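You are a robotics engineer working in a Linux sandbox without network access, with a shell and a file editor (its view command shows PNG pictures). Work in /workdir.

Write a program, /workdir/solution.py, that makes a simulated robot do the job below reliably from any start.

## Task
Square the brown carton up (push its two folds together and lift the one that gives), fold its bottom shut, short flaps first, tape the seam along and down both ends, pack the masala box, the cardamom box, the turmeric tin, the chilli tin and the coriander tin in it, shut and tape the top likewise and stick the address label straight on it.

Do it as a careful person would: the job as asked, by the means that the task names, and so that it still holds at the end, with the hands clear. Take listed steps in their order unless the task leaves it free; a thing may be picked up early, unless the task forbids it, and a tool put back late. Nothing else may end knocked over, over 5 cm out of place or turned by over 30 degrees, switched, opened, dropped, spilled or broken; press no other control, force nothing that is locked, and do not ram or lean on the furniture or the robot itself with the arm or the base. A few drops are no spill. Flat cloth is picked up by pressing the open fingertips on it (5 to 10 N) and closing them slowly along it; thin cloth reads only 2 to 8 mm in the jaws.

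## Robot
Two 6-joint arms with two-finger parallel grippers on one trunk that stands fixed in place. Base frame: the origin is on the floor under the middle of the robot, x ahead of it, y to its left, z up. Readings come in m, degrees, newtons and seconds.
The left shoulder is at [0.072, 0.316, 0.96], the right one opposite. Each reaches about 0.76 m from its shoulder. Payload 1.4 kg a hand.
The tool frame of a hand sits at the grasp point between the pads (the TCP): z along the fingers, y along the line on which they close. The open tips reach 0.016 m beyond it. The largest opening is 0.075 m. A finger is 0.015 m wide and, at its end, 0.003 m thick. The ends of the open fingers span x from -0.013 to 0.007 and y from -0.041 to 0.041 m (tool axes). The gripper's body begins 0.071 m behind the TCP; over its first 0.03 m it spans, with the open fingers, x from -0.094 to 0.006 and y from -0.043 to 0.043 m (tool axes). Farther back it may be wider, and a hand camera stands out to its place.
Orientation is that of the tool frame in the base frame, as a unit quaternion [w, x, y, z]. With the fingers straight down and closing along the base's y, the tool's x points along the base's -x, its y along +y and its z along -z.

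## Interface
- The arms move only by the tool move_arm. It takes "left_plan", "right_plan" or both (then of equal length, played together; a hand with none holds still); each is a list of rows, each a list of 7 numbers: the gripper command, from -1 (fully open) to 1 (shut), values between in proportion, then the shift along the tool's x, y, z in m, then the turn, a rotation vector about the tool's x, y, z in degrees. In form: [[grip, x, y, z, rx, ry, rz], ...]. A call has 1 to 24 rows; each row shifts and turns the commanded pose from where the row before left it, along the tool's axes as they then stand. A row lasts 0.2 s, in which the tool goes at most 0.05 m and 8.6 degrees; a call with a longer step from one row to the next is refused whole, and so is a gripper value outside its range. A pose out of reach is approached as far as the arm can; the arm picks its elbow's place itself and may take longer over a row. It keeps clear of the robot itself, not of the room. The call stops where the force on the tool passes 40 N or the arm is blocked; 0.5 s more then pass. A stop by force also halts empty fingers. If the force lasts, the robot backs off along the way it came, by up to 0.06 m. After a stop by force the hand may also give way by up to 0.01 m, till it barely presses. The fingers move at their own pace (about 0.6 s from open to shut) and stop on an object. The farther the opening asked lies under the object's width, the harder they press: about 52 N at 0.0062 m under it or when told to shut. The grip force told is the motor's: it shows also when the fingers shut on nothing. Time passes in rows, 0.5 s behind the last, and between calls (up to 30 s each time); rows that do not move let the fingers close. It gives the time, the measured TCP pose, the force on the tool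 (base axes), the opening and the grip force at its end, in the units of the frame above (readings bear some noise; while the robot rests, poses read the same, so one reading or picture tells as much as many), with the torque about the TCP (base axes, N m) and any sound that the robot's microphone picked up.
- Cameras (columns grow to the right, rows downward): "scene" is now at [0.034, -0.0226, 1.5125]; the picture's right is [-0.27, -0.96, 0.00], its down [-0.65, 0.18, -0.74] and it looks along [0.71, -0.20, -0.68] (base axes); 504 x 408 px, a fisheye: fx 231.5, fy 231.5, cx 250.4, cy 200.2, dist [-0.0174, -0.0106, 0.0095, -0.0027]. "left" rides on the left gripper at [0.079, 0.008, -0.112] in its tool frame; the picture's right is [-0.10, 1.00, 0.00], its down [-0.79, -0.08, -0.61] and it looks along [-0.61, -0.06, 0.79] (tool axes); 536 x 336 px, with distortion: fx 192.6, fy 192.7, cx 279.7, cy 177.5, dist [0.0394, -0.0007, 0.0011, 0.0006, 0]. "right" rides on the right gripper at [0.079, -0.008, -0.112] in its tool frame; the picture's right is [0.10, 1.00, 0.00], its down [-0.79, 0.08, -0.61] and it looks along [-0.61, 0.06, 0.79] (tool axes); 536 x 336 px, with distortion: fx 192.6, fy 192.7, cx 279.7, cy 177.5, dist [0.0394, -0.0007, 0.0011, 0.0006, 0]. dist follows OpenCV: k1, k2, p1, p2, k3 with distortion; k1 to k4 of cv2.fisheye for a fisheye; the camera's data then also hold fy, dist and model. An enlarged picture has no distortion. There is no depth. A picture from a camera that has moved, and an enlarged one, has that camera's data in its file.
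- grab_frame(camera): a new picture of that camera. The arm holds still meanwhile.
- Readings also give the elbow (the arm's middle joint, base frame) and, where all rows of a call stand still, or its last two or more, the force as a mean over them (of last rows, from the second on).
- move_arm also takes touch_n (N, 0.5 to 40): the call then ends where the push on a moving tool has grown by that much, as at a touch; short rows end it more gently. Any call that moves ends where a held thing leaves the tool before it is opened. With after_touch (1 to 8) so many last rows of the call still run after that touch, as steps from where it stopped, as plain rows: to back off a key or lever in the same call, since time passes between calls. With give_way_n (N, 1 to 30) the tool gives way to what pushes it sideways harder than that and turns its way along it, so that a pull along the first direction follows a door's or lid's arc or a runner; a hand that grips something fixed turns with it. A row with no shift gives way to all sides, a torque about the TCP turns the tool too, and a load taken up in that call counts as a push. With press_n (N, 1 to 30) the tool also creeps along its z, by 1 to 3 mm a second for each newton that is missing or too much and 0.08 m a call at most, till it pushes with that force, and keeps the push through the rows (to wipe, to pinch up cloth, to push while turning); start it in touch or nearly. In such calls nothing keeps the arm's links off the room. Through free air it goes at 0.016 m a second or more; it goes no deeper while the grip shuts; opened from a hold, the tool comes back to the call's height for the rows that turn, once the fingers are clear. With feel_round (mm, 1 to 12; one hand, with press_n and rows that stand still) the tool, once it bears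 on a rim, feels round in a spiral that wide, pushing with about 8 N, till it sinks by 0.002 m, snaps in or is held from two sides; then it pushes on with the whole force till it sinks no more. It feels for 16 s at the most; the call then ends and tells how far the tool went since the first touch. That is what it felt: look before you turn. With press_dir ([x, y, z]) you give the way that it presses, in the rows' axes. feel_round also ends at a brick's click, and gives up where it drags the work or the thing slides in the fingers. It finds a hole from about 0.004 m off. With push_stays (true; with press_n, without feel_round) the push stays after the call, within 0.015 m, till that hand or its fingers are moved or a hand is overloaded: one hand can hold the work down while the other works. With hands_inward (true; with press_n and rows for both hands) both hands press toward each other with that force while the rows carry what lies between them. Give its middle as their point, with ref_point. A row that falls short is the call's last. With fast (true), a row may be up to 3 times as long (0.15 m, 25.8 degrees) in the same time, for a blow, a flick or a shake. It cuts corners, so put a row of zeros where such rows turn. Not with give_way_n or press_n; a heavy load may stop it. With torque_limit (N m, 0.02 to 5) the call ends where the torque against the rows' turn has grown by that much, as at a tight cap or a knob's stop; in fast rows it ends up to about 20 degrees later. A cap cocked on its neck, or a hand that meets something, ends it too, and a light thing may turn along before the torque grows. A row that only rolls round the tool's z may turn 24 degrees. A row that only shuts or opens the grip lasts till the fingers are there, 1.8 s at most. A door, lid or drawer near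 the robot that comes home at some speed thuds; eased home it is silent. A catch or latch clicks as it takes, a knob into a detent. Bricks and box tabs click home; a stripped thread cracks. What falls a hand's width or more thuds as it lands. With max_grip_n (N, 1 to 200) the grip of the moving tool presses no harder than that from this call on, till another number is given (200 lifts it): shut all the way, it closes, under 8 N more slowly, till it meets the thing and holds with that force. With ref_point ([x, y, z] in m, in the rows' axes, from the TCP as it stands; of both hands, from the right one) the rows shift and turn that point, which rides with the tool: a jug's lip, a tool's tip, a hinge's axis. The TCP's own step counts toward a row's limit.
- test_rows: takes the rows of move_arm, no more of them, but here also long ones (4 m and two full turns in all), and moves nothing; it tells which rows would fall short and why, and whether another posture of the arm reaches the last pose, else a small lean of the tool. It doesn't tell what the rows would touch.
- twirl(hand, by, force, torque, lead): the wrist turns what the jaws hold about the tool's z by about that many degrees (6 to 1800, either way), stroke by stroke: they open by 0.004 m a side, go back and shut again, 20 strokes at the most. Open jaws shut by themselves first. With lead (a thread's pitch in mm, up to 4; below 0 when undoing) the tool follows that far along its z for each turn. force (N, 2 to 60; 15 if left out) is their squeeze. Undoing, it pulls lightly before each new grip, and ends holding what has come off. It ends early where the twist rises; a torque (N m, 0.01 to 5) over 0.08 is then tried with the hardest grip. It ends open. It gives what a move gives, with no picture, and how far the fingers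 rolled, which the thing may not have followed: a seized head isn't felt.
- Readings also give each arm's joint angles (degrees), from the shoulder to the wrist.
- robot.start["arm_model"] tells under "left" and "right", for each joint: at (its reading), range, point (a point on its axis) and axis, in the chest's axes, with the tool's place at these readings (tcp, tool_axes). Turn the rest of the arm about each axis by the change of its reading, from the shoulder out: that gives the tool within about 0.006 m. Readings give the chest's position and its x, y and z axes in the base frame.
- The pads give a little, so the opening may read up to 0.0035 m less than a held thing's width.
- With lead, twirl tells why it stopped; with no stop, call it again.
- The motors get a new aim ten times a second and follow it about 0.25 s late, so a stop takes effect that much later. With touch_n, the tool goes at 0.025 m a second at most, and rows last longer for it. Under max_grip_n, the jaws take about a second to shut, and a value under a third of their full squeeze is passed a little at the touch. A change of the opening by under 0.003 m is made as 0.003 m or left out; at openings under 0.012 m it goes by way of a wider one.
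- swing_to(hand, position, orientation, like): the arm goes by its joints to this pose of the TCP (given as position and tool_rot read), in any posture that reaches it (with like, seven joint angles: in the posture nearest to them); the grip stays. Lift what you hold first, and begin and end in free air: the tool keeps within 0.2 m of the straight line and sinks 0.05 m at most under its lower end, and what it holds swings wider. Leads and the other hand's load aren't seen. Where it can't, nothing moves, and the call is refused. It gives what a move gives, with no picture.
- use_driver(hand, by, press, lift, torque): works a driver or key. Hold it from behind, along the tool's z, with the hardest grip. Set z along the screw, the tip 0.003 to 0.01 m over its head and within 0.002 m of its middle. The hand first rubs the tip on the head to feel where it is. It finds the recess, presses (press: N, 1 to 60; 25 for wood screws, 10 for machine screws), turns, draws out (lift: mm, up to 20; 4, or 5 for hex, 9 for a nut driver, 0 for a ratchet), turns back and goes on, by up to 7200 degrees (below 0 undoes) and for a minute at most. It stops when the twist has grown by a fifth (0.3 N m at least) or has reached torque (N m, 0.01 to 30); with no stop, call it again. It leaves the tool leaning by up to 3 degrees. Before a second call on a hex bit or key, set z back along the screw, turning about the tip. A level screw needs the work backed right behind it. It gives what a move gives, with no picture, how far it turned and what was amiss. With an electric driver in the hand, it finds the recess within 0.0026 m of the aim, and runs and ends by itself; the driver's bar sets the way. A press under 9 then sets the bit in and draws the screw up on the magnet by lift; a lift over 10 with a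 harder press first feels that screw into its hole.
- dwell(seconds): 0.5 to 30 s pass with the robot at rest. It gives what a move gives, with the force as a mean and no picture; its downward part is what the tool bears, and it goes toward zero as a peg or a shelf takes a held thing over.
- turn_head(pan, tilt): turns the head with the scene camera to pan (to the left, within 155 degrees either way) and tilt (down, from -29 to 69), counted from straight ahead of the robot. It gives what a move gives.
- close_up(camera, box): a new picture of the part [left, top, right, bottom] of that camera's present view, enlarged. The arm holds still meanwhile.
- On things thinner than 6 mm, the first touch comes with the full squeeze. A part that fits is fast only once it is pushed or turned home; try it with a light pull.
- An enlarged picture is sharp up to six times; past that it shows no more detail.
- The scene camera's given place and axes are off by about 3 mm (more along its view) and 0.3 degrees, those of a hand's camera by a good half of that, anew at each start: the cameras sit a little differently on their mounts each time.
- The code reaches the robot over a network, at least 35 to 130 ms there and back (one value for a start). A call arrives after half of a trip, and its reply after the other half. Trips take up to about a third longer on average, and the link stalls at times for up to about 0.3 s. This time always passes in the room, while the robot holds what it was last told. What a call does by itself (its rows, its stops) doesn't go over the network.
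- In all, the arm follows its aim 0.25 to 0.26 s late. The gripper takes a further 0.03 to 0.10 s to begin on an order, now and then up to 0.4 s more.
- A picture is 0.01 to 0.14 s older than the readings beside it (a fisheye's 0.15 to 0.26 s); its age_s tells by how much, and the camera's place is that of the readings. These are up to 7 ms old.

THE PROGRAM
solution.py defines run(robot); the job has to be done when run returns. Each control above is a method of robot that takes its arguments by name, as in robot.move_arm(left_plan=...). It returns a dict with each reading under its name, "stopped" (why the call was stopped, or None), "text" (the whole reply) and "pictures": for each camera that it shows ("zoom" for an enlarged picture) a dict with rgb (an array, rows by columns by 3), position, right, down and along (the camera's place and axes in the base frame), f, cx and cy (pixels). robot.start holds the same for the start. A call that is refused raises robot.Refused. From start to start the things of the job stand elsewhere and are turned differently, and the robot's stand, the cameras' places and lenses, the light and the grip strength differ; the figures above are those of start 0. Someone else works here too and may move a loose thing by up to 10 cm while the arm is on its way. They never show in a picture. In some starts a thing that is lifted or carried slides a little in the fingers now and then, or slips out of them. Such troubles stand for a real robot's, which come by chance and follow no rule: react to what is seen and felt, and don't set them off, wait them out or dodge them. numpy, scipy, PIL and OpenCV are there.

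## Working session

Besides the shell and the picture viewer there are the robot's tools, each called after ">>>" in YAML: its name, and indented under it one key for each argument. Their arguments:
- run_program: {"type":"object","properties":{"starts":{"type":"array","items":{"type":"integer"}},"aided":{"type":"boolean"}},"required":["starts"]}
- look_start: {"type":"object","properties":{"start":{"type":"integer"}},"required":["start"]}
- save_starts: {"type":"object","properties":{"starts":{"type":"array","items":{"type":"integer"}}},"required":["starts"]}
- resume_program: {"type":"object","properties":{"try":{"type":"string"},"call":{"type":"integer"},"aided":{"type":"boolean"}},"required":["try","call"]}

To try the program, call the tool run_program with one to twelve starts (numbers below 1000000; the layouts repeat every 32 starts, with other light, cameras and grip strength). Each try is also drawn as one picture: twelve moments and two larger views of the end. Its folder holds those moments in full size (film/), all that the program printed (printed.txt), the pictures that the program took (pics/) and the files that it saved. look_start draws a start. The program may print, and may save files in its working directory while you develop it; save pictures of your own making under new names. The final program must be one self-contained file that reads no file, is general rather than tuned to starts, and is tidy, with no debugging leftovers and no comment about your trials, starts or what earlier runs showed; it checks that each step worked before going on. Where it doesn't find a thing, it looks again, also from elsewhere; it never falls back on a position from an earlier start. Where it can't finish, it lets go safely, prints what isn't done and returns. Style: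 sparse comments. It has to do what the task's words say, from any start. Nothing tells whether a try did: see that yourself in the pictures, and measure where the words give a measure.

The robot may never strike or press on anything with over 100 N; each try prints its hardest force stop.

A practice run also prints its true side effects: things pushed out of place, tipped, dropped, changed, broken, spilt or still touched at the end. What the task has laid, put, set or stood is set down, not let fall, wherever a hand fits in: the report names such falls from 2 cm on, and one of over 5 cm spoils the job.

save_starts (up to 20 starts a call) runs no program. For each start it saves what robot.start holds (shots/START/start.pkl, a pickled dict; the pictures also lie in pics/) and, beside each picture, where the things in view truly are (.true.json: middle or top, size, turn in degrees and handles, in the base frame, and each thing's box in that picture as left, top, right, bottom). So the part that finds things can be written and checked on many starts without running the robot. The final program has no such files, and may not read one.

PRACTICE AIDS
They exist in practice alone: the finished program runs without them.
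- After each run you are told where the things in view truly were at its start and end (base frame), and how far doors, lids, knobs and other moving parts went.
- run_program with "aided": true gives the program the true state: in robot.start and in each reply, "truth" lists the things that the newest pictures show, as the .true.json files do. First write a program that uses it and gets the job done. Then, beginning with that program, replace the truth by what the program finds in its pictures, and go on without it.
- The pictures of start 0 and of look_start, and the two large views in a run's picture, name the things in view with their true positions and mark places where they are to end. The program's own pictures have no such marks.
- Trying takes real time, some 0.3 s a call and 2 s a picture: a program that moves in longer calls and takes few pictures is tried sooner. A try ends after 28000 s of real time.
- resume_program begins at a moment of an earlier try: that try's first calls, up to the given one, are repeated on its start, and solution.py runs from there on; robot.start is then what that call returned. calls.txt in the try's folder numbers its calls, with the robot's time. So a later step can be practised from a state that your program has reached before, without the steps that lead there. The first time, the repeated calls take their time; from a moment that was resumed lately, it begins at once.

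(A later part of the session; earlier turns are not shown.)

```bash
cd /workdir/dev; sed -n 1,505p job.py
```

```text
class Failed(Exception):
    pass


BENCH = (0.435, 0.015, 151.5)
GOODS_LOOKS = (((0.42, 0.33), 100), ((0.35, 0.5), 65), ((0.6, 0.3), 65), ((0.45, 0.05), 80), ((0.55, 0.18), None), ((0.62, 0.1), None))


class Box:
    """The standing carton: t runs along the seam to the robot's left, n across it away from the robot."""

    def __init__(self, x, y, yaw, rim):
        self.c, self.yaw = vec(x, y, rim), yaw
        self.t = yawed(yaw) @ X
        self.n = np.cross(self.t, Z)

    def at(self, s=0.0, w=0.0, h=0.0):
        return self.c + s * self.t + w * self.n + h * Z

    def local(self, p):
        return (p - self.c) @ np.column_stack([self.t, self.n, Z])

    def block(self, above, around=0.0):
        high = self.c[2] + above - TABLE
        return [(self.at(h=above - high / 2), yawed(self.yaw), vec(LENGTH + around, WIDTH + around, high))]


def slab(pose, size, shift=(0, 0, 0)):
    """The block of a thing that stands on the table."""
    return vec(*pose[:2], TABLE + size[2] / 2) + yawed(pose[2]) @ shift, yawed(pose[2]), np.array(size)


def goods_blocks(name, pose):
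    size = GOODS[name][0]
    return [slab(pose, size)] if size is PACKET else [slab((*pose[:2], a), size * (0.92, 0.4, 1)) for a in (0, 45, 90, 135)]


GUN_BLOCKS = np.array([[(0.037, 0.0085, 0.029), (0.112, 0.112, 0.058)], [(0.115, -0.038, 0.029), (0.08, 0.05, 0.058)],
                       [(-0.084, -0.0178, 0.029), (0.14, 0.026, 0.026)]])


def fingertip(arm, tip, R, push=None):
    """Waypoint that puts the shut fingers' tip there, pushing with that force."""
    p = tip - 0.016 * R[:, 2]
    return (*((p, R) if push is None else arm.loaded(p, R, (push, tip))), 1)


class Bench(Body):
    """Knows where things are on the table."""

    def __init__(self, robot):
        super().__init__(robot)
        self.goods = {}
        self.gun = self.label = self.flat = self.box = None

    def rooms(self, arm, Q, gap):
        """What is carried is kept over the table."""
        rooms = super().rooms(arm, Q, gap)
        if arm.put_back:
            p, R, _, _ = arm.chain.fk(np.atleast_2d(Q))
            rooms['brink'] = (p + R @ np.median(arm.load[:, :3], axis=0))[:, 0] - self.edge
        return rooms

    def rest(self, *arms):
        for a in arms or (self.L, self.R):
            p = vec(0.0, 0.54 if a is self.L else -0.44, 0.96)
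            if np.linalg.norm(a.p - p) > 0.04:
                self.travel({a: (p, down(105 * a.side))})

    def get_clear(self, a):
        a.resync()
        ways = (Z,) if len(a.load) else (Z - a.R[:, 2], Z)
        places = np.array([a.p] + [a.p + d * way for d in (0.04, 0.08, 0.12) for way in ways])
        leant = np.array([a.leant(p, a.R) for p in places])
        k = np.argmax(np.minimum(self.room(a, a.chain.ik(places, leant)[0], a.gap), 0.02))
        if k:
            self.go(a, places[k], leant[k], step=0.02, strict=False)

    def set_down_here(self, a):
        a.resync()
        with suppress(Upset):
            self.go(a, lifted(a.p, TABLE + 0.02), step=0.005, touch_n=12)
        a.let_go()
        self.go(a, grip=opening(a.gap + 0.025))
        self.get_clear(a)

    def back_off(self):
        """Takes the hands clear; what they carry goes back where it came from."""
        arms = sorted((self.L, self.R), key=lambda a: len(a.load))
        for a in arms:
            a.resync()
        self.move({a: [(None, None, a.grip if len(a.load) else min(a.grip, opening(a.gap + 0.025)))] for a in arms}, strict=False)
        for a in arms:
            for _ in range(3):
                with suppress(Upset):
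                    self.get_clear(a)
                    if a.put_back:
                        a.put_back()
                    if not len(a.load):
                        self.rest(a)
                    break
            if a.put_back:
                self.set_down_here(a)

    def persist(self, step, *args, review=lambda: False):
        """Repeats a step that is upset, unless the review then finds it done."""
        for left in (3, 2, 1, 0):
            try:
                return step(*args)
            except Upset as trouble:
                print('UPSET', step.__name__, args[:1], trouble)  #D
                self.back_off()
                if review():
                    return None
                if not left:
                    raise Failed(str(trouble))

    def attempt(self, step, *args):
        """Runs a step whose outcome is then looked at."""
        try:
            step(*args)
            self.rest()
        except Upset as trouble:
            print('UPSET', getattr(step, 'func', step).__name__, trouble)  #D
            self.back_off()

    def until(self, done, failure, step, *args, tries=5):
        for _ in range(tries):
            self.attempt(step, *args)
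            if done():
                return
            print('AGAIN', failure)  #D
        raise Failed(failure)

    def without_arms(self, pic, spare=0.008):
        for a in (self.L, self.R):
            centres, radii = a.balls(a.q, a.gap, loaded=False)
            pic.cover(centres[0], radii + spare)
        return pic

    def look(self, at, half=80):
        """An enlarged picture from the head."""
        u = np.clip(self.whole.project(at), half, np.array(self.whole.rgb.shape[1::-1]) - half)
        reply = self.robot.close_up(camera='scene', box=[float(v) for v in (*(u - half), *(u + half))])
        pic = self.without_arms(Picture(reply['pictures']['zoom'], self.whole.blue, self.mount))
        shot(self, pic, reply)  #D
        return pic

    def glance(self, arm, blue=None):
        reply = self.robot.grab_frame(camera=arm.name)
        frame = reply['pictures'][arm.name]
        place, axes = arm.truly(frame['position'], np.column_stack([frame[k] for k in AXES]))
        pic = Picture({**frame, 'position': place, **dict(zip(AXES, axes.T))}, blue)
        shot(self, pic, reply)  #D
        return pic

    def peer(self, at):
        """A picture from the left hand, for what the carton hides from the head."""
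        p = vec(at[0] - 0.17, at[1] + 0.12, 0.98)
        self.persist(self.travel, {self.L: (p, self.L.leant(p, down(-35)), -1)})
        self.go(self.L, rest=2)
        return self.without_arms(self.glance(self.L), 0.002)

    def on_table(self, p):
        x, low, high = self.card
        return self.edge - 0.02 < p[0] < (x - 0.01 if low - 0.02 < p[1] < high + 0.02 else 0.85) and self.ends[0] < p[1] < self.ends[1]

    def note_card(self, x, low, high):
        self.card = x, low, high
        self.blocks['card'] = [(vec(x - 0.006, (low + high) / 2, TABLE) + rot(Y, 26) @ (0.06, 0, 0.15), rot(Y, 26), vec(0.12, high - low, 0.3))]

    def survey(self):
        self.blocks['unseen'] = [slab((0.6, 0, 0), (0.8, 1.5, 0.09)), slab((0.8, 0, 0), (0.3, 0.6, 0.3)), slab((0.3, -0.72, 0), (1.5, 0.2, 1))]
        self.take(self.robot.turn_head(pan=0, tilt=58))
        self.persist(self.rest)
        frame = self.robot.grab_frame(camera='scene')['pictures']['scene']
        self.mount = find_mount(self.without_arms(Picture(frame)))
        self.whole = Picture(frame, mount=self.mount)
        shot(self, self.whole)  #D
        self.edge, *self.ends, (x, low, high) = find_table(self.whole)
        del self.blocks['unseen']
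        self.note_card(x, low, high)
        upright = self.whole.mask([CORNERS * (0.08, high - low, 0.3) + (x + 0.05, (low + high) / 2, TABLE + 0.15)])
        self.drawings = cv2.dilate(upright & (self.whole.card() > 0.1), np.ones((3, 3), np.uint8))
        self.blocks['wall'] = [slab((0.3, self.ends[0] - 0.12, 0), (1.5, 0.2, 1))]
        print('table', round(self.edge, 3), np.round(self.ends, 3), np.round(self.card, 3), (1000 * self.mount).round(1))  #D
        self.see_goods(*GOODS)
        self.see_gun()
        self.see_feeder()
        self.see_flat()
        self.gun_home = self.gun
        for arm in (self.L, self.R):
            self.persist(self.calibrate, arm, [0.0, 0.06, -0.04, 0.1])

    def calibrate(self, arm, nearer):
        """Looks at the flat carton through the hand's camera to learn where the hand truly is."""
        flat, views = self.flat, []
        out = lifted(flat, 0) - arm.chain.base
        p = arm.chain.base + unit(out) * (min(0.37, np.linalg.norm(out) - 0.04) - nearer.pop(0)) + 0.98 * Z
        for roll in (85, 0, -85):
            self.travel({arm: (p, arm.leant(p, tool(lifted(flat, TABLE) - p, -out) @ yawed(-roll * arm.side) @ rot(Y, 12)))}, rest=2)
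            views.append((arm.q, self.glance(arm)))
        self.rest(arm)
        self.see_flat()
        zeros = find_zeros(copy(arm), views, flat)
        if zeros is None or np.abs((self.flat - flat) * (1, 1, 0.003)).max() > 0.004:
            raise Upset(f'the {arm.name} camera does not make out the flat carton')
        arm.rezero(zeros)
        arm.read(self.last)
        arm.cp, arm.cR = arm.sent = arm.truly(*arm.sent)

    def search(self, what, places, find):
        """Looks at one place after the other till find makes something of the picture."""
        for at, half in places:
            self.picture = self.look(vec(*at, TABLE + 0.03), half) if half else self.peer(at)
            if (found := find(self.picture)) is not None:
                return found
            for a in (self.L, self.R):
                if not len(a.load) and self.room(a, a.q, a.gap)[0] > 0.01:
                    self.persist(self.rest, a)
        raise Failed(f'{what} is not to be seen')

    def note(self, name, pose):
        self.goods[name], self.blocks[name] = pose, goods_blocks(name, pose)

    def see_goods(self, *names):
        missing = list(names)

        def find(pic):
            middle, axes, size = self.blocks['card'][0]
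            pic.table = np.maximum(pic.table, pic.mask([middle + CORNERS * size @ axes.T]) & (pic.sat < 0.3))
            for name in list(missing):
                if (pose := find_goods(pic, name, lambda p: self.on_table(p) and p[1] > -0.12)) is not None:
                    err(self, name, pose)  #D
                    self.note(name, pose)
                    missing.remove(name)
            return None if missing else True

        self.search('one of the goods', GOODS_LOOKS, find)

    def note_gun(self, pose):
        p, G = gun_frame(pose)
        self.gun, self.blocks['gun'] = pose, [(p + G @ middle, G, size) for middle, size in GUN_BLOCKS]

    def see_gun(self):
        def find(pic):
            pose = find_fallen_gun(pic)
            return find_gun(pic, self.on_table) if pose is None or gun_frame(pose)[1][2, 2] > 0.95 and pose[5] < 0.05 else pose

        self.note_gun(self.search('the tape gun', (((0.45, -0.27), 85), ((0.45, -0.1), 125)), find))
        p, G = gun_frame(self.gun)
        self.note_card(self.card[0] - 1.1 * min(outside(p + GUN_HULL @ G.T, *self.blocks['card'][0]).min(), 0), *self.card[1:])
        gunseen(self)  #D

    def see_feeder(self):
        self.label = self.search('the label', (((0.42, -0.42), 80), ((0.45, -0.35), 115)),
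                                 lambda pic: find_label(pic, lambda p: self.on_table(p) and p[1] < -0.1))
        self.blocks['feeder'] = [slab(self.label, (0.12, 0.118, 0.075), (0.026, 0, 0)), slab(self.label, (0.114, 0.076, 0.075))]
        err(self, 'address label', self.label)  #D

    def see_flat(self):
        self.flat = self.search('the flat carton', (((0.42, 0.04), 85), ((0.45, 0.04), 115)), lambda pic: find_flat(pic, self.on_table))
        self.tube = vec(*self.flat, 2)
        self.blocks['carton'] = [slab(self.flat, (0.253, 0.37, 0.012))]
        err(self, 'flat', self.flat)  #D


GRASP_Z = TABLE + 0.028


class Handler(Bench):
    """Picks up and sets down the packets and tins with the left hand."""

    def best_pose(self, p, R, cost, gap, ignore, clear=0.012):
        """Index of the cheapest of these left-hand poses that is in reach, also from above, and has room."""
        L = self.L
        (q, margin), (above, margin_above) = L.chain.ik(p, R), L.chain.ik(p + 0.055 * Z, R)
        ok = np.flatnonzero(np.minimum(margin, margin_above) > 4)
        cost = cost + np.abs(q[:, 5]) * 0.6
        ok = ok[np.argsort(cost[ok])][:400]
        if len(ok):
            room, by_carton = (np.min([self.room(L, k[ok], gap, ignore=('table', soft, *ignore)) for k in (q, above)], axis=0) for soft in ('carton', ''))
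            if room.max() > 0:
                return ok[np.argmin(cost[ok] + 300 * (np.maximum(clear - room, 0) - np.minimum(by_carton, 0)) + 50 * (room < 0))]

    def grasp(self, name, pitches, rolls=(0,)):
        """Orientation in which to take it, and its turn against the hand; None if there is none."""
        pose = self.goods[name]
        p = vec(*pose[:2], GRASP_Z)
        if GOODS[name][0] is TIN:
            yaws = [(heading(p - self.L.chain.base) + a, 0) for a in range(-90, 91, 15)]
        else:
            yaws = [(pose[2] + k + a, abs(a) / 7) for k in (0, 180) for a in (0, -11, 11, -22, 22)]
        ways = [(yawed(y) @ rot(Y, -a) @ rot(X, r) @ down(), c + abs(a - pitches[0]) / 10 + abs(r) / 4, a)
                for y, c in yaws for a in pitches for r in rolls]
        R, cost, pitch = (np.array(v) for v in zip(*ways))
        k = self.best_pose(np.tile(p, (len(R), 1)), R, cost, 0.075, (name,))
        return None if k is None else (R[k], pitch[k])

    def pick(self, name, way):
        L, pose = self.L, self.goods[name]
        aim, (R, pitch) = vec(*pose[:2], GRASP_Z), way
        self.travel({L: (aim + 0.055 * Z, R, -1)})
        self.settle(L, within=0.004)
        off, turned = find_goods_near(self.glance(L), name, pose) or (Z, 0)
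        across = unit(R[:, 1] * (1, 1, 0))
        print('hover', name, pitch, round(1000 * off @ across), round(1000 * np.linalg.norm(off)), round(turned))  #D
        if abs(off @ across) > 0.02 or np.linalg.norm(off) > 0.03 or abs(turned) > 15 + pitch / 3:
            raise Upset(f'the {name} has been moved')
        aim = aim + across * (off @ across)
        self.go(L, aim, step=0.014, touch_n=24)
        self.go(L, grip=1, max_grip_n=25)
        st(self, 'grip', L)  #D
        if not 0.03 < L.gap < 0.068:
            raise Upset(f'the {name} was missed')
        del self.blocks[name]
        L.load, L.put_back = np.array([[x, 0, 0.004, 0.026] for x in (-0.02, 0.02)]), lambda: self.lay(name, pose, aim, R)
        self.go(L, aim + 0.045 * Z, step=0.025)

    def put(self, p, gap=0.075):
        L = self.L
        self.go(L, p + 0.008 * Z, step=0.014)
        self.go(L, p - np.clip(L.p[2] - L.cp[2], -0.004, 0.008) * Z, step=0.008)
        st(self, 'put', L)  #D
        L.let_go()
        self.go(L, grip=opening(gap))

    def lay(self, name, pose, p, R):
        self.travel({self.L: (p + 0.045 * Z, R)})
        self.settle(self.L, within=0.004)
        self.put(p - 0.001 * Z)
        self.note(name, pose)
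        self.go(self.L, p + 0.06 * Z)

    def set_aside(self, name, zones):
        """Moves it to a free place near the left arm that lies in none of the zones."""
        L = self.L
        old = self.goods[name]
        way = self.grasp(name, range(0, 60, 8), (0, -12, 12))
        if way is None:
            raise Failed(f'the {name} is out of reach')
        spots = np.array([(x, y, GRASP_Z) for x in np.arange(self.edge + 0.045, 0.6, 0.015) for y in np.arange(0.3, self.ends[1] - 0.05, 0.015)])
        size = 0.03 if GOODS[name][0] is TIN else 0.045
        spots = spots[np.min([outside(spots, *k) for k in zones], axis=0) > size + 0.012]
        spare = np.min([np.full(len(spots), 1.0)] + [outside(spots, *k) for n in self.goods if n != name for k in self.blocks[n]], axis=0) - size
        reach = np.linalg.norm((spots - L.chain.base)[:, :2], axis=1)
        cost = 100 * np.maximum(0.04 - spare, 0) + 40 * np.maximum(reach - (0.44 if size < 0.04 else 0.5), 0) + 1e3 * (spare < 0.008)
        cost += 3 * np.linalg.norm(spots[:, :2] - old[:2], axis=1) + 40 * np.maximum(0.27 - reach, 0)
        ahead = heading(np.cross(way[0][:, 1], Z))
        ways = [(spots[k], yawed(y - ahead) @ way[0], cost[k], y) for k in np.argsort(cost)[:40]
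                for y in heading(spots[k] - L.chain.base) + vec(0, -20, 20, -40, 40)]
        p, R, cost, yaw = (np.array(v) for v in zip(*ways))
        if (k := self.best_pose(p, R, cost, 0.075, (name,))) is None:
            raise Failed(f'there is no free place for the {name}')
        self.pick(name, way)
        self.lay(name, vec(*p[k, :2], yaw[k] * (size > 0.04)), p[k], R[k])

    def clear(self, zones):
        for _ in range(12):
            inside = [n for n, pose in self.goods.items() if min(outside(goods_shape(n, pose)[0], *k).min() for k in zones) < -0.004]
            if not inside:
                return
            try:
                self.set_aside(min(inside, key=lambda n: (self.grasp(n, range(0, 60, 8), (0, -12, 12)) is None, -self.goods[n][1])), zones)
            except Upset as trouble:
                print('UPSET', trouble)  #D
                self.back_off()
                self.see_goods(*self.goods)
        raise Failed('the goods could not be moved out of the way')


BENCH_ZONES = [slab((0.41, 0.035, 0), (0.42, 0.47, 0.2)), slab((0.7, 0, 0), (0.3, 0.38, 0.2))]


class Squarer(Handler):
    """Makes a standing tube of the flat carton."""

    def flat_goal(self):
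        """Where the right hand has room at the fold."""
        x = max(0.385, self.edge + 0.08)
        for y in np.arange(0, 0.16, 0.01):
            q, _ = self.R.chain.ik(vec(x + 0.01, y - 0.21, TABLE + 0.018), rot(X, -4) @ down())
            if self.room(self.R, q, 0, ignore=('table', 'carton', *GOODS))[0] > 0.016:
                break
        return vec(x, y, 0)

    def flat_zones(self):
        goal = self.flat_goal()
        way = [self.flat + (goal - self.flat) * (min(2 * s, 1), min(2 * s, 1), s) for s in np.linspace(0, 1, 9)]
        return [*BENCH_ZONES, slab(goal, (0.15, 0.16, 0.2), (0.04, 0.25, 0)), slab(goal, (0.29, 0.49, 0.2), (0, 0.025, 0)),
                *(slab(pose, (0.28, 0.4, 0.2)) for pose in way)]

    def slide_flat(self):
        """Draws the flat carton in front of the robot, under a fingertip of each hand."""
        arms = (self.L, self.R)
        for _ in range(5):
            self.see_flat()
            off = self.flat_goal() - self.flat
            if -0.025 < off[0] < 0.015 and -0.025 < off[1] < 0.008 and abs(off[2]) < 6:
                return
            self.clear(self.flat_zones())
            by = np.clip(off[2], -42, 42)

            def tip(a, s):
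                return lifted(self.flat + off * min(1.6 * s, 1), TABLE + 0.008) + yawed(by * (s - 0.5)) @ vec(-0.03, 0.095 * a.side, 0)

            def press(a, s, h=0.0, force=0.0, draw=0.0):
                push = draw * unit(tip(a, s) - tip(a, s - 0.5) + 1e-6) - force * Z
                return fingertip(a, tip(a, s) + h * Z, a.leant(tip(a, s) + 0.07 * Z, down()), push)

            self.travel({a: press(a, 0, 0.04) for a in arms})
            self.settle(*arms, within=0.004)
            deep = self.feel({a: press(a, 0) for a in arms}, -Z)
            self.move({a: [press(a, s, -deep[a], 7, 3.5) for s in np.linspace(0, 1, 6)[1:]] for a in arms}, step=0.016, rest=1)
            st(self, 'drawn')  #D
            self.move({a: [press(a, 1, -deep[a], 3), press(a, 1, 0.05)] for a in arms}, step=0.016)
            self.rest()
        raise Failed('the flat carton could not be drawn into reach')

    def see_tube(self, near):
        self.tube = self.search('the carton', ((near[:2] + (0.02, 0.05), 85), (near[:2], 115)),
                                lambda pic: find_tube(pic.ignore(self.whole, self.drawings), near))
        s, c = sincos(self.tube[3])
        self.blocks['carton'] = [slab(self.tube, (0.253, LENGTH + WIDTH * abs(c), WIDTH * s + 0.005), (0, 0.075 - 0.075 * c, 0))]
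        err(self, 'tube', self.tube)  #D

    def backstop(self, pose, force, off=0.0, h=0.0):
        """The left fingertip on the table at the fold that stays down."""
        F = yawed(pose[2])
        tip = vec(*pose[:2], self.floor + h) + F @ vec(0, 0.187 + off, 0)
        return fingertip(self.L, tip, F @ rot(X, -48) @ rot(Y, -5) @ down(), F @ vec(0, -force, -7 * (force > 0)))

    def lift_fold(self, tilt, squeeze):
        """Pushes the folds together and raises the right one."""
        L, R, pose = self.L, self.R, self.flat
        F = yawed(pose[2])
        fold, self.floor = vec(*pose[:2], TABLE) - 0.187 * F[:, 1], TABLE

        def push(force, inward, up, lean, onto=0.0):
            tip = fold + F @ vec(0, inward, up)
            return fingertip(R, tip, R.leant(tip + 0.016 * Z, F @ rot(X, lean) @ rot(Y, -5) @ down()), F @ vec(0, force, -onto))

        def arc(angle, force):
            s, c = sincos(angle)
            return push(force, WIDTH * (1 - c), WIDTH * s - 0.004, 10)

        self.travel({L: self.backstop(pose, 0, 0.018, 0.03), R: push(0, -0.016, 0.04, 6)})
        self.settle(L, R)
        deep = self.feel({L: self.backstop(pose, 0, 0.018), R: push(0, -0.016, 0, tilt)}, -Z)
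        self.floor, fold = TABLE - deep[L], fold - deep[R] * Z
        self.move({L: [self.backstop(pose, 7)], R: [push(7, 0, 0, tilt, 3)]}, step=0.006, rest=1)
        print('deep', deep.values()), st(self, 'touch')  #D
        fold = fold + F[:, 1] * ((R.tip - fold) @ F[:, 1])
        pose = pose + F[:, 1] * ((L.tip - lifted(pose, 0)) @ F[:, 1] - 0.187)
        self.move({L: [self.backstop(pose, f) for f in (14, squeeze, squeeze, squeeze)],
                   R: [push(14, 0, 0.015, tilt), push(squeeze, 0, 0.02, tilt), push(squeeze, 0, 0.022, tilt + 6), push(squeeze, 0, 0.025, tilt + 12)]},
                  step=0.005, turn=2, rest=1, strict=False)
        st(self, 'squeezed'), tr(self, 'now', 'brown carton')  #D
        angles = (22, 38, 55, 72, 88, 72, 55, 40)
        self.move({L: [self.backstop(pose, 6)] * len(angles), R: [arc(a, 8 if k < 2 else 4) for k, a in enumerate(angles)]}, step=0.014)
        tr(self, 'now', 'brown carton')  #D
        self.move({L: [self.backstop(pose, 0, 0.015, 0.004), self.backstop(pose, 0, 0.05, 0.07)], R: [push(0, -0.01, 0.075, 10), push(0, -0.02, 0.16, 10)]}, step=0.02)

    def overbend(self, most):
        """Shears the tube past square, so that it springs back to square."""
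        L, R, pose = self.L, self.R, self.tube.copy()
        F = yawed(pose[2])

        def hook(angle, h=0.0, back=0.0, push=(0, 0, 0)):
            s, c = sincos(angle)
            corner = vec(*pose[:2], TABLE) + F @ vec(0, -0.037 - WIDTH * c - back, WIDTH * s + np.interp(angle, (50, 80), (0, 0.0065)) + h)
            Rh = R.leant(corner + vec(0, 0.02, 0.02), F @ rot(X, np.interp(angle, (70, 110), (30, 20))) @ rot(Y, -10) @ down(), 3)
            ahead, up = Rh[:, 1] @ F[:, 1], Rh[2, 1]
            upper = corner + 0.042 * (ahead + up * min(c / s, up / ahead)) * F[:, 1]
            return (*R.loaded(upper - Rh @ vec(0, 0.021, 0.016), Rh, (F @ push, corner)), opening(0.042))

        start = np.clip(pose[3], 18, 90)
        self.travel({L: self.backstop(pose, 0, 0.025, 0.03), R: hook(start, 0.035, 0.03)})
        self.settle(L, R)
        self.move({L: [self.backstop(pose, 0, 0.02, 0.002), self.backstop(pose, 0, 0, 0.002)], R: [hook(start, 0, 0.03), hook(start, 0, 0.006)]}, step=0.01)
        angles = np.linspace(start, 100, 5)[1:]
        self.move({L: [self.backstop(pose, 3)] * 4, R: [hook(a, push=(0, 3, -np.interp(a, (50, 90), (0, 10)))) for a in angles]}, step=0.014, rest=1)
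        st(self, 'hooked'), tr(self, 'now', 'brown carton')  #D
        pose[:3] += F[:, 1] * np.clip((L.tip - lifted(pose, 0)) @ F[:, 1] - 0.187, 0, 0.02)
        self.move({L: [self.backstop(pose, 0, 0.04, 0.03), self.backstop(pose, 0, 0.13, 0.12)]})
        self.rest(L)
        self.move({R: [hook(a, push=(0, 1, -10)) for a in np.linspace(100, most, 5)[1:]]}, step=0.012, rest=8)
        st(self, 'over', R), tr(self, 'now', 'brown carton')  #D
        self.move({R: [hook(120), hook(100, 0.004), hook(80, 0.01), hook(75, 0.05, 0.03)]}, step=0.016)

    def square(self):
        lifts, bends = [(-4, 23), (-8, 26), (0, 26), (-4, 29), (-4, 26)], [136, 141, 145, 145]
        while lifts and bends:
            if self.tube[3] < 15 or self.tube[3] < 45 and np.linalg.norm((self.tube[:3] - self.flat_goal()) * (1, 1, 0.003)) > 0.06:
                self.persist(self.slide_flat)
                self.clear(self.flat_zones())
                self.attempt(self.lift_fold, *lifts.pop(0))
            else:
                self.clear([slab(self.tube, (0.15, 0.16, 0.2), (0.04, 0.24, 0)), slab(self.tube, (0.29, 0.49, 0.2), (0, 0.025, 0)), *BENCH_ZONES])
                self.attempt(self.overbend, bends.pop(0))
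            self.see_tube(self.tube)
            if self.tube[3] > 78:
                return
```

```bash
cd /workdir/dev; sed -n 505,780p job.py
```

```text
                return
        raise Failed('the carton does not stay square')


ROLLER = vec(0.1425, -0.0505, 0.029)
CARRY_GRIP = (vec(-0.085, -0.0178, 0.026), down())
TAPE_GRIP = (vec(-0.047, -0.0178, 0.027), rot(Y, -15) @ tool(-Z, X))
LIGHT_SQUEEZE = 10
GRIPS = [(vec(x, -0.0178, 0.026), yawed(a) @ rot(Y, b) @ rot(X, c) @ down())
         for b in (0, -18, 18, -36, 36) for c in (0, -18, 18) for x in (-0.085, -0.11) for a in (0, 180)]
GUN_BALLS = np.array([(x, -0.0178, 0.029, 0.017) for x in np.linspace(-0.14, -0.03, 6)]
                     + [(0.037 + 0.04 * np.cos(a), 0.0085 + 0.04 * np.sin(a), z, 0.015) for a in np.linspace(0, 6, 12) for z in (0.014, 0.044)]
                     + [(x, y, z, 0.012) for x, y in ((0.1425, -0.0505), (0.12, -0.04), (0.1, -0.03)) for z in (0.011, 0.047)])


def gun_hold(pose, grip, h=0.0):
    p, G = gun_frame(pose)
    p = p + G @ grip[0]
    return lifted(p, max(p[2], TABLE + 0.024) + h), G @ grip[1]


def end_grip(turn, swing, skew=0):
    return vec(-0.128, -0.0178, 0.029), rot(Y, swing) @ rot(X, skew) @ yawed(turn) @ down()


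def reared(pose, pitch, roll=0.0):
    """The gun with its handle raised and its nose where it was."""
    return vec(*(pose[:2] + 0.15 * (1 - sincos(pitch)[1]) * yawed(pose[2])[:2, 0]), pose[2], pitch, roll, 0)


def odd_grips():
    """All grips on the handle, and then on the roll and the roller, that keep the hand off the rest of the gun."""
    handle = [(vec(x, -0.0178, 0.029), rot(X, c) @ yawed(a) @ rot(Y, b) @ down())
              for b in (0, -20, 20, -40, 40, -55, 55) for x in (-0.07, -0.05, -0.095, -0.12) for c in (0, 90, 180, 270) for a in (0, 180)]
    roll = [(middle + out * (d := yawed(a) @ X), tool(-d, k * np.cross(d, Z)))
            for middle, out in ((ROLL.mean(0), 0.035), (ROLLER, -0.004)) for a in range(0, 360, 8) for k in (1, -1)]
    hand = hand_spheres(0.075)
    return [(at, Q) for at, Q in handle + roll
            if min((outside(at + hand[:, :3] @ Q.T, middle, np.eye(3), size) - hand[:, 3]).min() for middle, size in GUN_BLOCKS) > 0.004]


class Gunner(Squarer):
    """Handles the tape gun with the right hand."""

    def gun_room(self, poses):
        """At 1 the gun lies well on the table and clear of everything."""
        balls = np.array([placed([GUN_BALLS[:, :3]], k)[0] for k in poses])
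        spare = [np.min([(outside(balls, *k) - GUN_BALLS[:, 3]).min(1) for k in blocks], axis=0) for blocks in
                 (self.blocks['feeder'] + self.blocks['card'], Box(*BENCH, TABLE + HEIGHT).block(0) + self.blocks['carton'])]
        return np.min([spare[0] / 0.016, spare[1] / 0.035, (balls[:, 6:, 0].min(1) - self.edge) / 0.012], axis=0)

    def parking(self):
        """A place for the gun, clear of the carton, at which the hand can take it either way round."""
        poses = np.array([(x, y, a) for x in np.arange(0.3, 0.5, 0.015) for y in np.arange(-0.3, -0.12, 0.015) for a in range(-75, -24, 5)])
        holds = [[np.array(v) for v in zip(*(gun_hold(k, grip, h) for k in poses))] for grip in (CARRY_GRIP, TAPE_GRIP) for h in (0, 0.065)]
        margin = np.min([self.R.margin(*hold) for hold in holds], axis=0)
        worth = np.minimum(margin / 6, self.gun_room(poses)).clip(None, 1.5) - np.linalg.norm(poses[:, :2] - (0.37, -0.24), axis=1)
        for k in np.argsort(-worth)[:60]:
            if worth[k] > 0.2 and self.ease(poses[k], (CARRY_GRIP, TAPE_GRIP)).min() > 0.9:
                print('parking', poses[k], worth[k].round(2))  #D
                return poses[k]
        raise Failed('there is no room for the tape gun')

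    def take_gun(self, grip):
        R = self.R
        p, Rg = gun_hold(self.gun, grip)
        self.travel({R: (p + 0.06 * Z, Rg, opening(0.056))})
        self.settle(R)
        pic = self.without_arms(self.glance(R), 0.002)
        seen = find_gun(pic, lambda q: True, [self.gun])
        off = None if seen is None else Rg.T @ (gun_hold(seen, grip)[0] - p)
        print('gun hover', seen is not None and ((1000 * off).round(), round(wrap(seen[2] - self.gun[2]), 1)))  #D
        if off is None or np.linalg.norm(off) > 0.022 or abs(wrap(seen[2] - self.gun[2])) > 12:
            raise Upset('the tape gun has been moved')
        self.tint = pic.blue
        self.lift_gun(p + 0.7 * lifted(Rg @ off, 0), grip, 0.04)

    def take_fallen_gun(self, grip, force=200):
        R = self.R
        p, Rg = gun_hold(self.gun, grip)
        self.travel({R: (p - 0.07 * Rg[:, 2], Rg, -1)})
        self.settle(R, within=0.003)
        seen = find_fallen_gun(self.without_arms(self.glance(R), 0.002), [self.gun])
        off = np.zeros(3) if seen is None else Rg.T @ (gun_hold(seen, grip)[0] - p)
        print('fallen hover', mm(off))  #D
        self.lift_gun(p + Rg @ (np.clip(off, -0.025, 0.025) * (0.6, 0.8, 0.3)), grip, 0.064, force)

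    def lift_gun(self, p, grip, widest, force=200):
        R = self.R
        self.go(R, p, step=0.012)
        self.go(R, grip=1, max_grip_n=force)
        st(self, 'gun', R)  #D
        if not 0.015 < R.gap < widest:
            raise Upset('the tape gun was missed')
        del self.blocks['gun']
        self.hold_gun(grip)
        self.taping, R.put_back = grip is TAPE_GRIP, partial(self.lay_gun, self.gun)
        self.red = self.taping and gun_red(self.in_hand())
        self.go(R, p + 0.06 * Z, step=0.02)

    def in_hand(self):
        return self.without_arms(self.glance(self.R, self.tint), 0.002)

    def hold_gun(self, grip):
        self.grip, self.R.load = grip, np.c_[(GUN_BALLS[:, :3] - grip[0]) @ grip[1], GUN_BALLS[:, 3]]

    def gun_slid(self):
        """The hand's camera shows the gun as before, as long as the grip holds."""
        if self.taping:
            red = gun_red(pic := self.in_hand())
            print('same grip', round((red & self.red).sum() / (red | self.red).sum(), 2))  #D
            if (red & self.red).sum() < 0.7 * (red | self.red).sum():
                self.red = red
                self.hold_gun(find_grip(pic, self.R.p, self.R.R, self.grip))
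                return True

    def on_gun(self, points):
        return self.R.p + (points - self.grip[0]) @ self.grip[1] @ self.R.R.T

    def lay_gun(self, pose):
        R = self.R
        self.gun_slid()
        self.travel({R: gun_hold(pose, self.grip, 0.055)})
        if self.gun_slid():
            self.travel({R: gun_hold(pose, self.grip, 0.055)})
        self.settle(R, within=0.003)
        unsure = len(pose) > 3 or self.taping and self.grip is not TAPE_GRIP
        self.go(R, *gun_hold(pose, self.grip, -0.001 - 0.01 * unsure), step=0.01, rest=1, strict=False)
        st(self, 'laid', R)  #D
        self.leave_gun(pose)

    def leave_gun(self, pose):
        R = self.R
        R.let_go()
        self.note_gun(pose)
        if len(pose) > 3:
            return self.let_tip(pose)
        self.go(R, grip=opening(0.056))
        self.go(R, R.p + 0.07 * Z, step=0.025)

    def let_tip(self, pose):
        """The open hand sinks with the gun, so that the lower finger comes free."""
        R = self.R
        fall = (gun_hold(pose, self.grip)[0] - gun_hold(pose[:3], self.grip)[0])[2] * (abs(pose[4]) < 70)
        low = R.p - np.clip(self.rooms(R, R.q, 0.075)['table'][0] - 0.003, 0, max(fall, 0)) * Z
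        self.move({R: [(None, None, opening(R.gap + 0.01)), (low, None, -1)]}, step=0.008, rest=2, strict=False)
        self.go(R, low - 0.07 * R.R[:, 2], step=0.012)

    def ease(self, pose, grips):
        """How well each grip takes the gun there: at 1 it has all the reach and room that it needs, below 0 too little."""
        p, Q = (np.array(v) for v in zip(*(gun_hold(pose, grip, h) for h in (0, 0.06) for grip in grips)))
        q, margin = self.R.chain.ik(p, Q)
        return np.minimum(margin / 3, self.room(self.R, q, 0.056, ignore=('table', 'gun')) / 0.01 + 1).reshape(2, -1).min(0).clip(None, 1)

    def can_hold(self, holds):
        """Which of these poses the open hand can enter and rise from."""
        p, Q = map(np.array, zip(*holds))
        able = np.ones(len(p), bool)
        for at in (p, p - 0.07 * Q[:, :, 2], p + 0.05 * Z):
            q, margin = self.R.chain.ik(at, Q)
            able &= margin > 2
            if able.any():
                able[able] = self.room(self.R, q[able], 0.075, ignore=('gun',)) > 0.001
        return able

    def set_gun_tilted(self, tilts):
        """Sets the fallen gun down with the first pitch and roll that the arm can give it."""
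        grips = odd_grips()
        grips = [grips[k] for k in np.flatnonzero(self.can_hold(gun_hold(self.gun, g) for g in grips))]
        places = np.array([self.free_place(self.park[2] + a, 1) for a in sorted(range(-180, 180, 20), key=abs)])
        places = places[np.argsort(-np.minimum(self.gun_room(places), 0.8), kind='stable')]
        for pose in (vec(*place, *tilt, 0) for tilt in tilts for place in places if grips):
            if (able := self.can_hold(gun_hold(pose, g) for g in grips)).any():
                print('tilt gun', len(grips), np.round(pose, 3), mm(grips[able.argmax()][0]), grips[able.argmax()][1][:, 2].round(2))  #D
                self.take_fallen_gun(grips[able.argmax()])
                self.lay_gun(pose)
                return True

    def overturn_gun(self):
        places = np.array([(x, y, a) for x in np.arange(0.32, 0.56, 0.04) for y in np.arange(-0.48, -0.14, 0.04) for a in range(-80, 81, 20)])
        places = sorted(places[self.gun_room(places) > 1], key=lambda k: np.linalg.norm((k - self.park - 0.08 * X) * (1, 1, 0.002)))
        for way in ((a, b, c) for c in (0, -20, 20) for b in (-180, -200, -160, -220, -140, -120) for a in (0, 180)):
            for place in places if self.can_hold([gun_hold(self.gun, end_grip(*way))])[0] else ():
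                way_down = [gun_hold(reared(place, pitch), end_grip(way[0], 10 - 1.85 * pitch)) for pitch in range(60, -1, -15)]
                if self.can_hold(way_down).all():
                    print('flip gun', way, place.round(3))  #D
                    self.flip_gun(*way, way_down, place)
                    return True

    def draw_gun(self):
        """Draws the gun nearer under a fingertip."""
        R, (p, G) = self.R, gun_frame(self.gun)
        start, by = p + lifted(G @ ROLL.mean(0), (ROLL @ G[2]).max() + 0.005), lifted(self.free_place(0, 0) - self.gun[:3], 0)

        def press(s, h=0.0, force=0.0):
            tip = start + s * by + h * Z
            return fingertip(R, tip, R.leant(tip + 0.05 * Z, down(heading(start - R.chain.base))), force * (0.5 * (s > 0) * unit(by) - Z))

        if np.linalg.norm(by) > 0.04 and R.margin(*press(0, 0.04)[:2]) > 0:
            self.travel({R: press(0, 0.04)})
            self.settle(R, within=0.004)
            deep = self.feel({R: press(0)}, -Z, 0.015)[R]
            self.move({R: [press(s, -deep, 12) for s in np.linspace(0, 1, 6)]}, step=0.014, rest=1)
            st(self, 'drawn', R)  #D
            self.go(R, *press(1, 0.05))
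            return True

    def right_gun(self):
        """A gun on its edge tips the last of the way by itself. Failing all else, it is only brought nearer."""
        tilts = sorted(((pitch, roll) for pitch in (0, 12, 25) for roll in range(-60, 61, 15)), key=lambda t: 1.5 * t[0] + abs(t[1]))
        if not (self.set_gun_tilted(tilts) or self.overturn_gun() or self.make_room() or self.draw_gun()
                or self.set_gun_tilted([(0, 180), (0, 90), (-18, -90)])):
            raise Failed('the tape gun has fallen out of reach')

    def flip_gun(self, turn, swing, skew, way_down, place):
        """The handle's end turns in a light grip till the gun hangs, and on as its nose is set down the other way."""
        R, pose = self.R, self.gun

        def lay():
            self.travel({R: (way_down[0][0] + 0.045 * Z, way_down[0][1])}, step=0.025, max_grip_n=200)
            st(self, 'swung', R), tr(self, 'red tape gun')  #D
            self.move({R: way_down}, step=0.012, rest=2, strict=False)
            st(self, 'flipped', R), tr(self, 'red tape gun')  #D
            self.leave_gun(place)

        self.take_fallen_gun(end_grip(turn, swing, skew), LIGHT_SQUEEZE)
        R.put_back = lay
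        self.move({R: [gun_hold(reared(pose, pose[3] + (90 - pose[3]) * s, 180 + wrap(pose[4] - 180) * (1 - s)), end_grip(turn, swing - (90 + swing) * s), 0.02 * s)
                       for s in (0.25, 0.5, 0.75, 1)]}, step=0.015, rest=4)
        st(self, 'hanging', R), tr(self, 'red tape gun')  #D
        self.hold_gun(min((end_grip(turn, b) for b in range(-150, -29, 5)), key=lambda grip: R.R[2] @ grip[1][0]))
        self.travel({R: (vec(0.35, -0.28, TABLE + 0.305), tool(-Z, np.cross(way_down[0][1][:, 1], -Z)))}, step=0.015, rest=3)
        self.go(R, max_grip_n=200, rest=2)
        st(self, 'hanging', R), tr(self, 'red tape gun')  #D
        self.hold_gun(end_grip(turn, -101))
        lay()

    def move_gun(self, goal):
        """Takes the gun to the goal or, if no grip does for both places, a part of the way."""
        if len(self.gun) > 3:
            return self.right_gun()
        here = self.ease(self.gun, GRIPS)
        for share in (1, 0.7, 0.4, 0):
            pose = goal if share == 1 else self.free_place(goal[2], share)
            if (ease := np.minimum(here, self.ease(pose, GRIPS))).max() > 0:
                grip = GRIPS[np.argmax(ease > 0.4 * ease.max())]
                print('gun move', self.gun.round(3), pose.round(3), np.argmax(ease > 0.4 * ease.max()), ease[0].round(2), ease.max().round(2))  #D
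                self.take_gun(grip)
                return self.lay_gun(pose)
        self.gun = vec(*self.gun, 0, 0, 0)
        self.right_gun()

    def free_place(self, yaw, share):
        yaw = self.gun[2] + share * wrap(yaw - self.gun[2])
        poses = np.array([(x, y, yaw) for x in np.arange(0.3, 0.5, 0.02) for y in np.arange(-0.4, -0.12, 0.02)])
        return poses[np.argmax(np.minimum(self.gun_room(poses), 1) - np.linalg.norm(poses[:, :2] - self.park[:2], axis=1))]

    def gun_at(self, goal):
        self.persist(self.rest, self.R)
        self.see_gun()
        return len(self.gun) == 3 and np.linalg.norm(self.gun[:2] - goal[:2]) < 0.018 and abs(wrap(self.gun[2] - goal[2])) < 8

    def bring_gun(self, goal):
        if not self.gun_at(goal):
            self.until(lambda: self.gun_at(goal), 'the tape gun is not in its place', self.move_gun, goal, tries=8)

    def park_gun(self):
        self.park = self.parking()
        self.bring_gun(self.park)


UPSIDE_RIM, RIM = TABLE + HEIGHT + FLAP, TABLE + HEIGHT + 0.002
CLAMP_FORCE = 10
WIDE_LOOKS = (((0.45, 0.04), 90), ((0.45, 0.04), 125))
```

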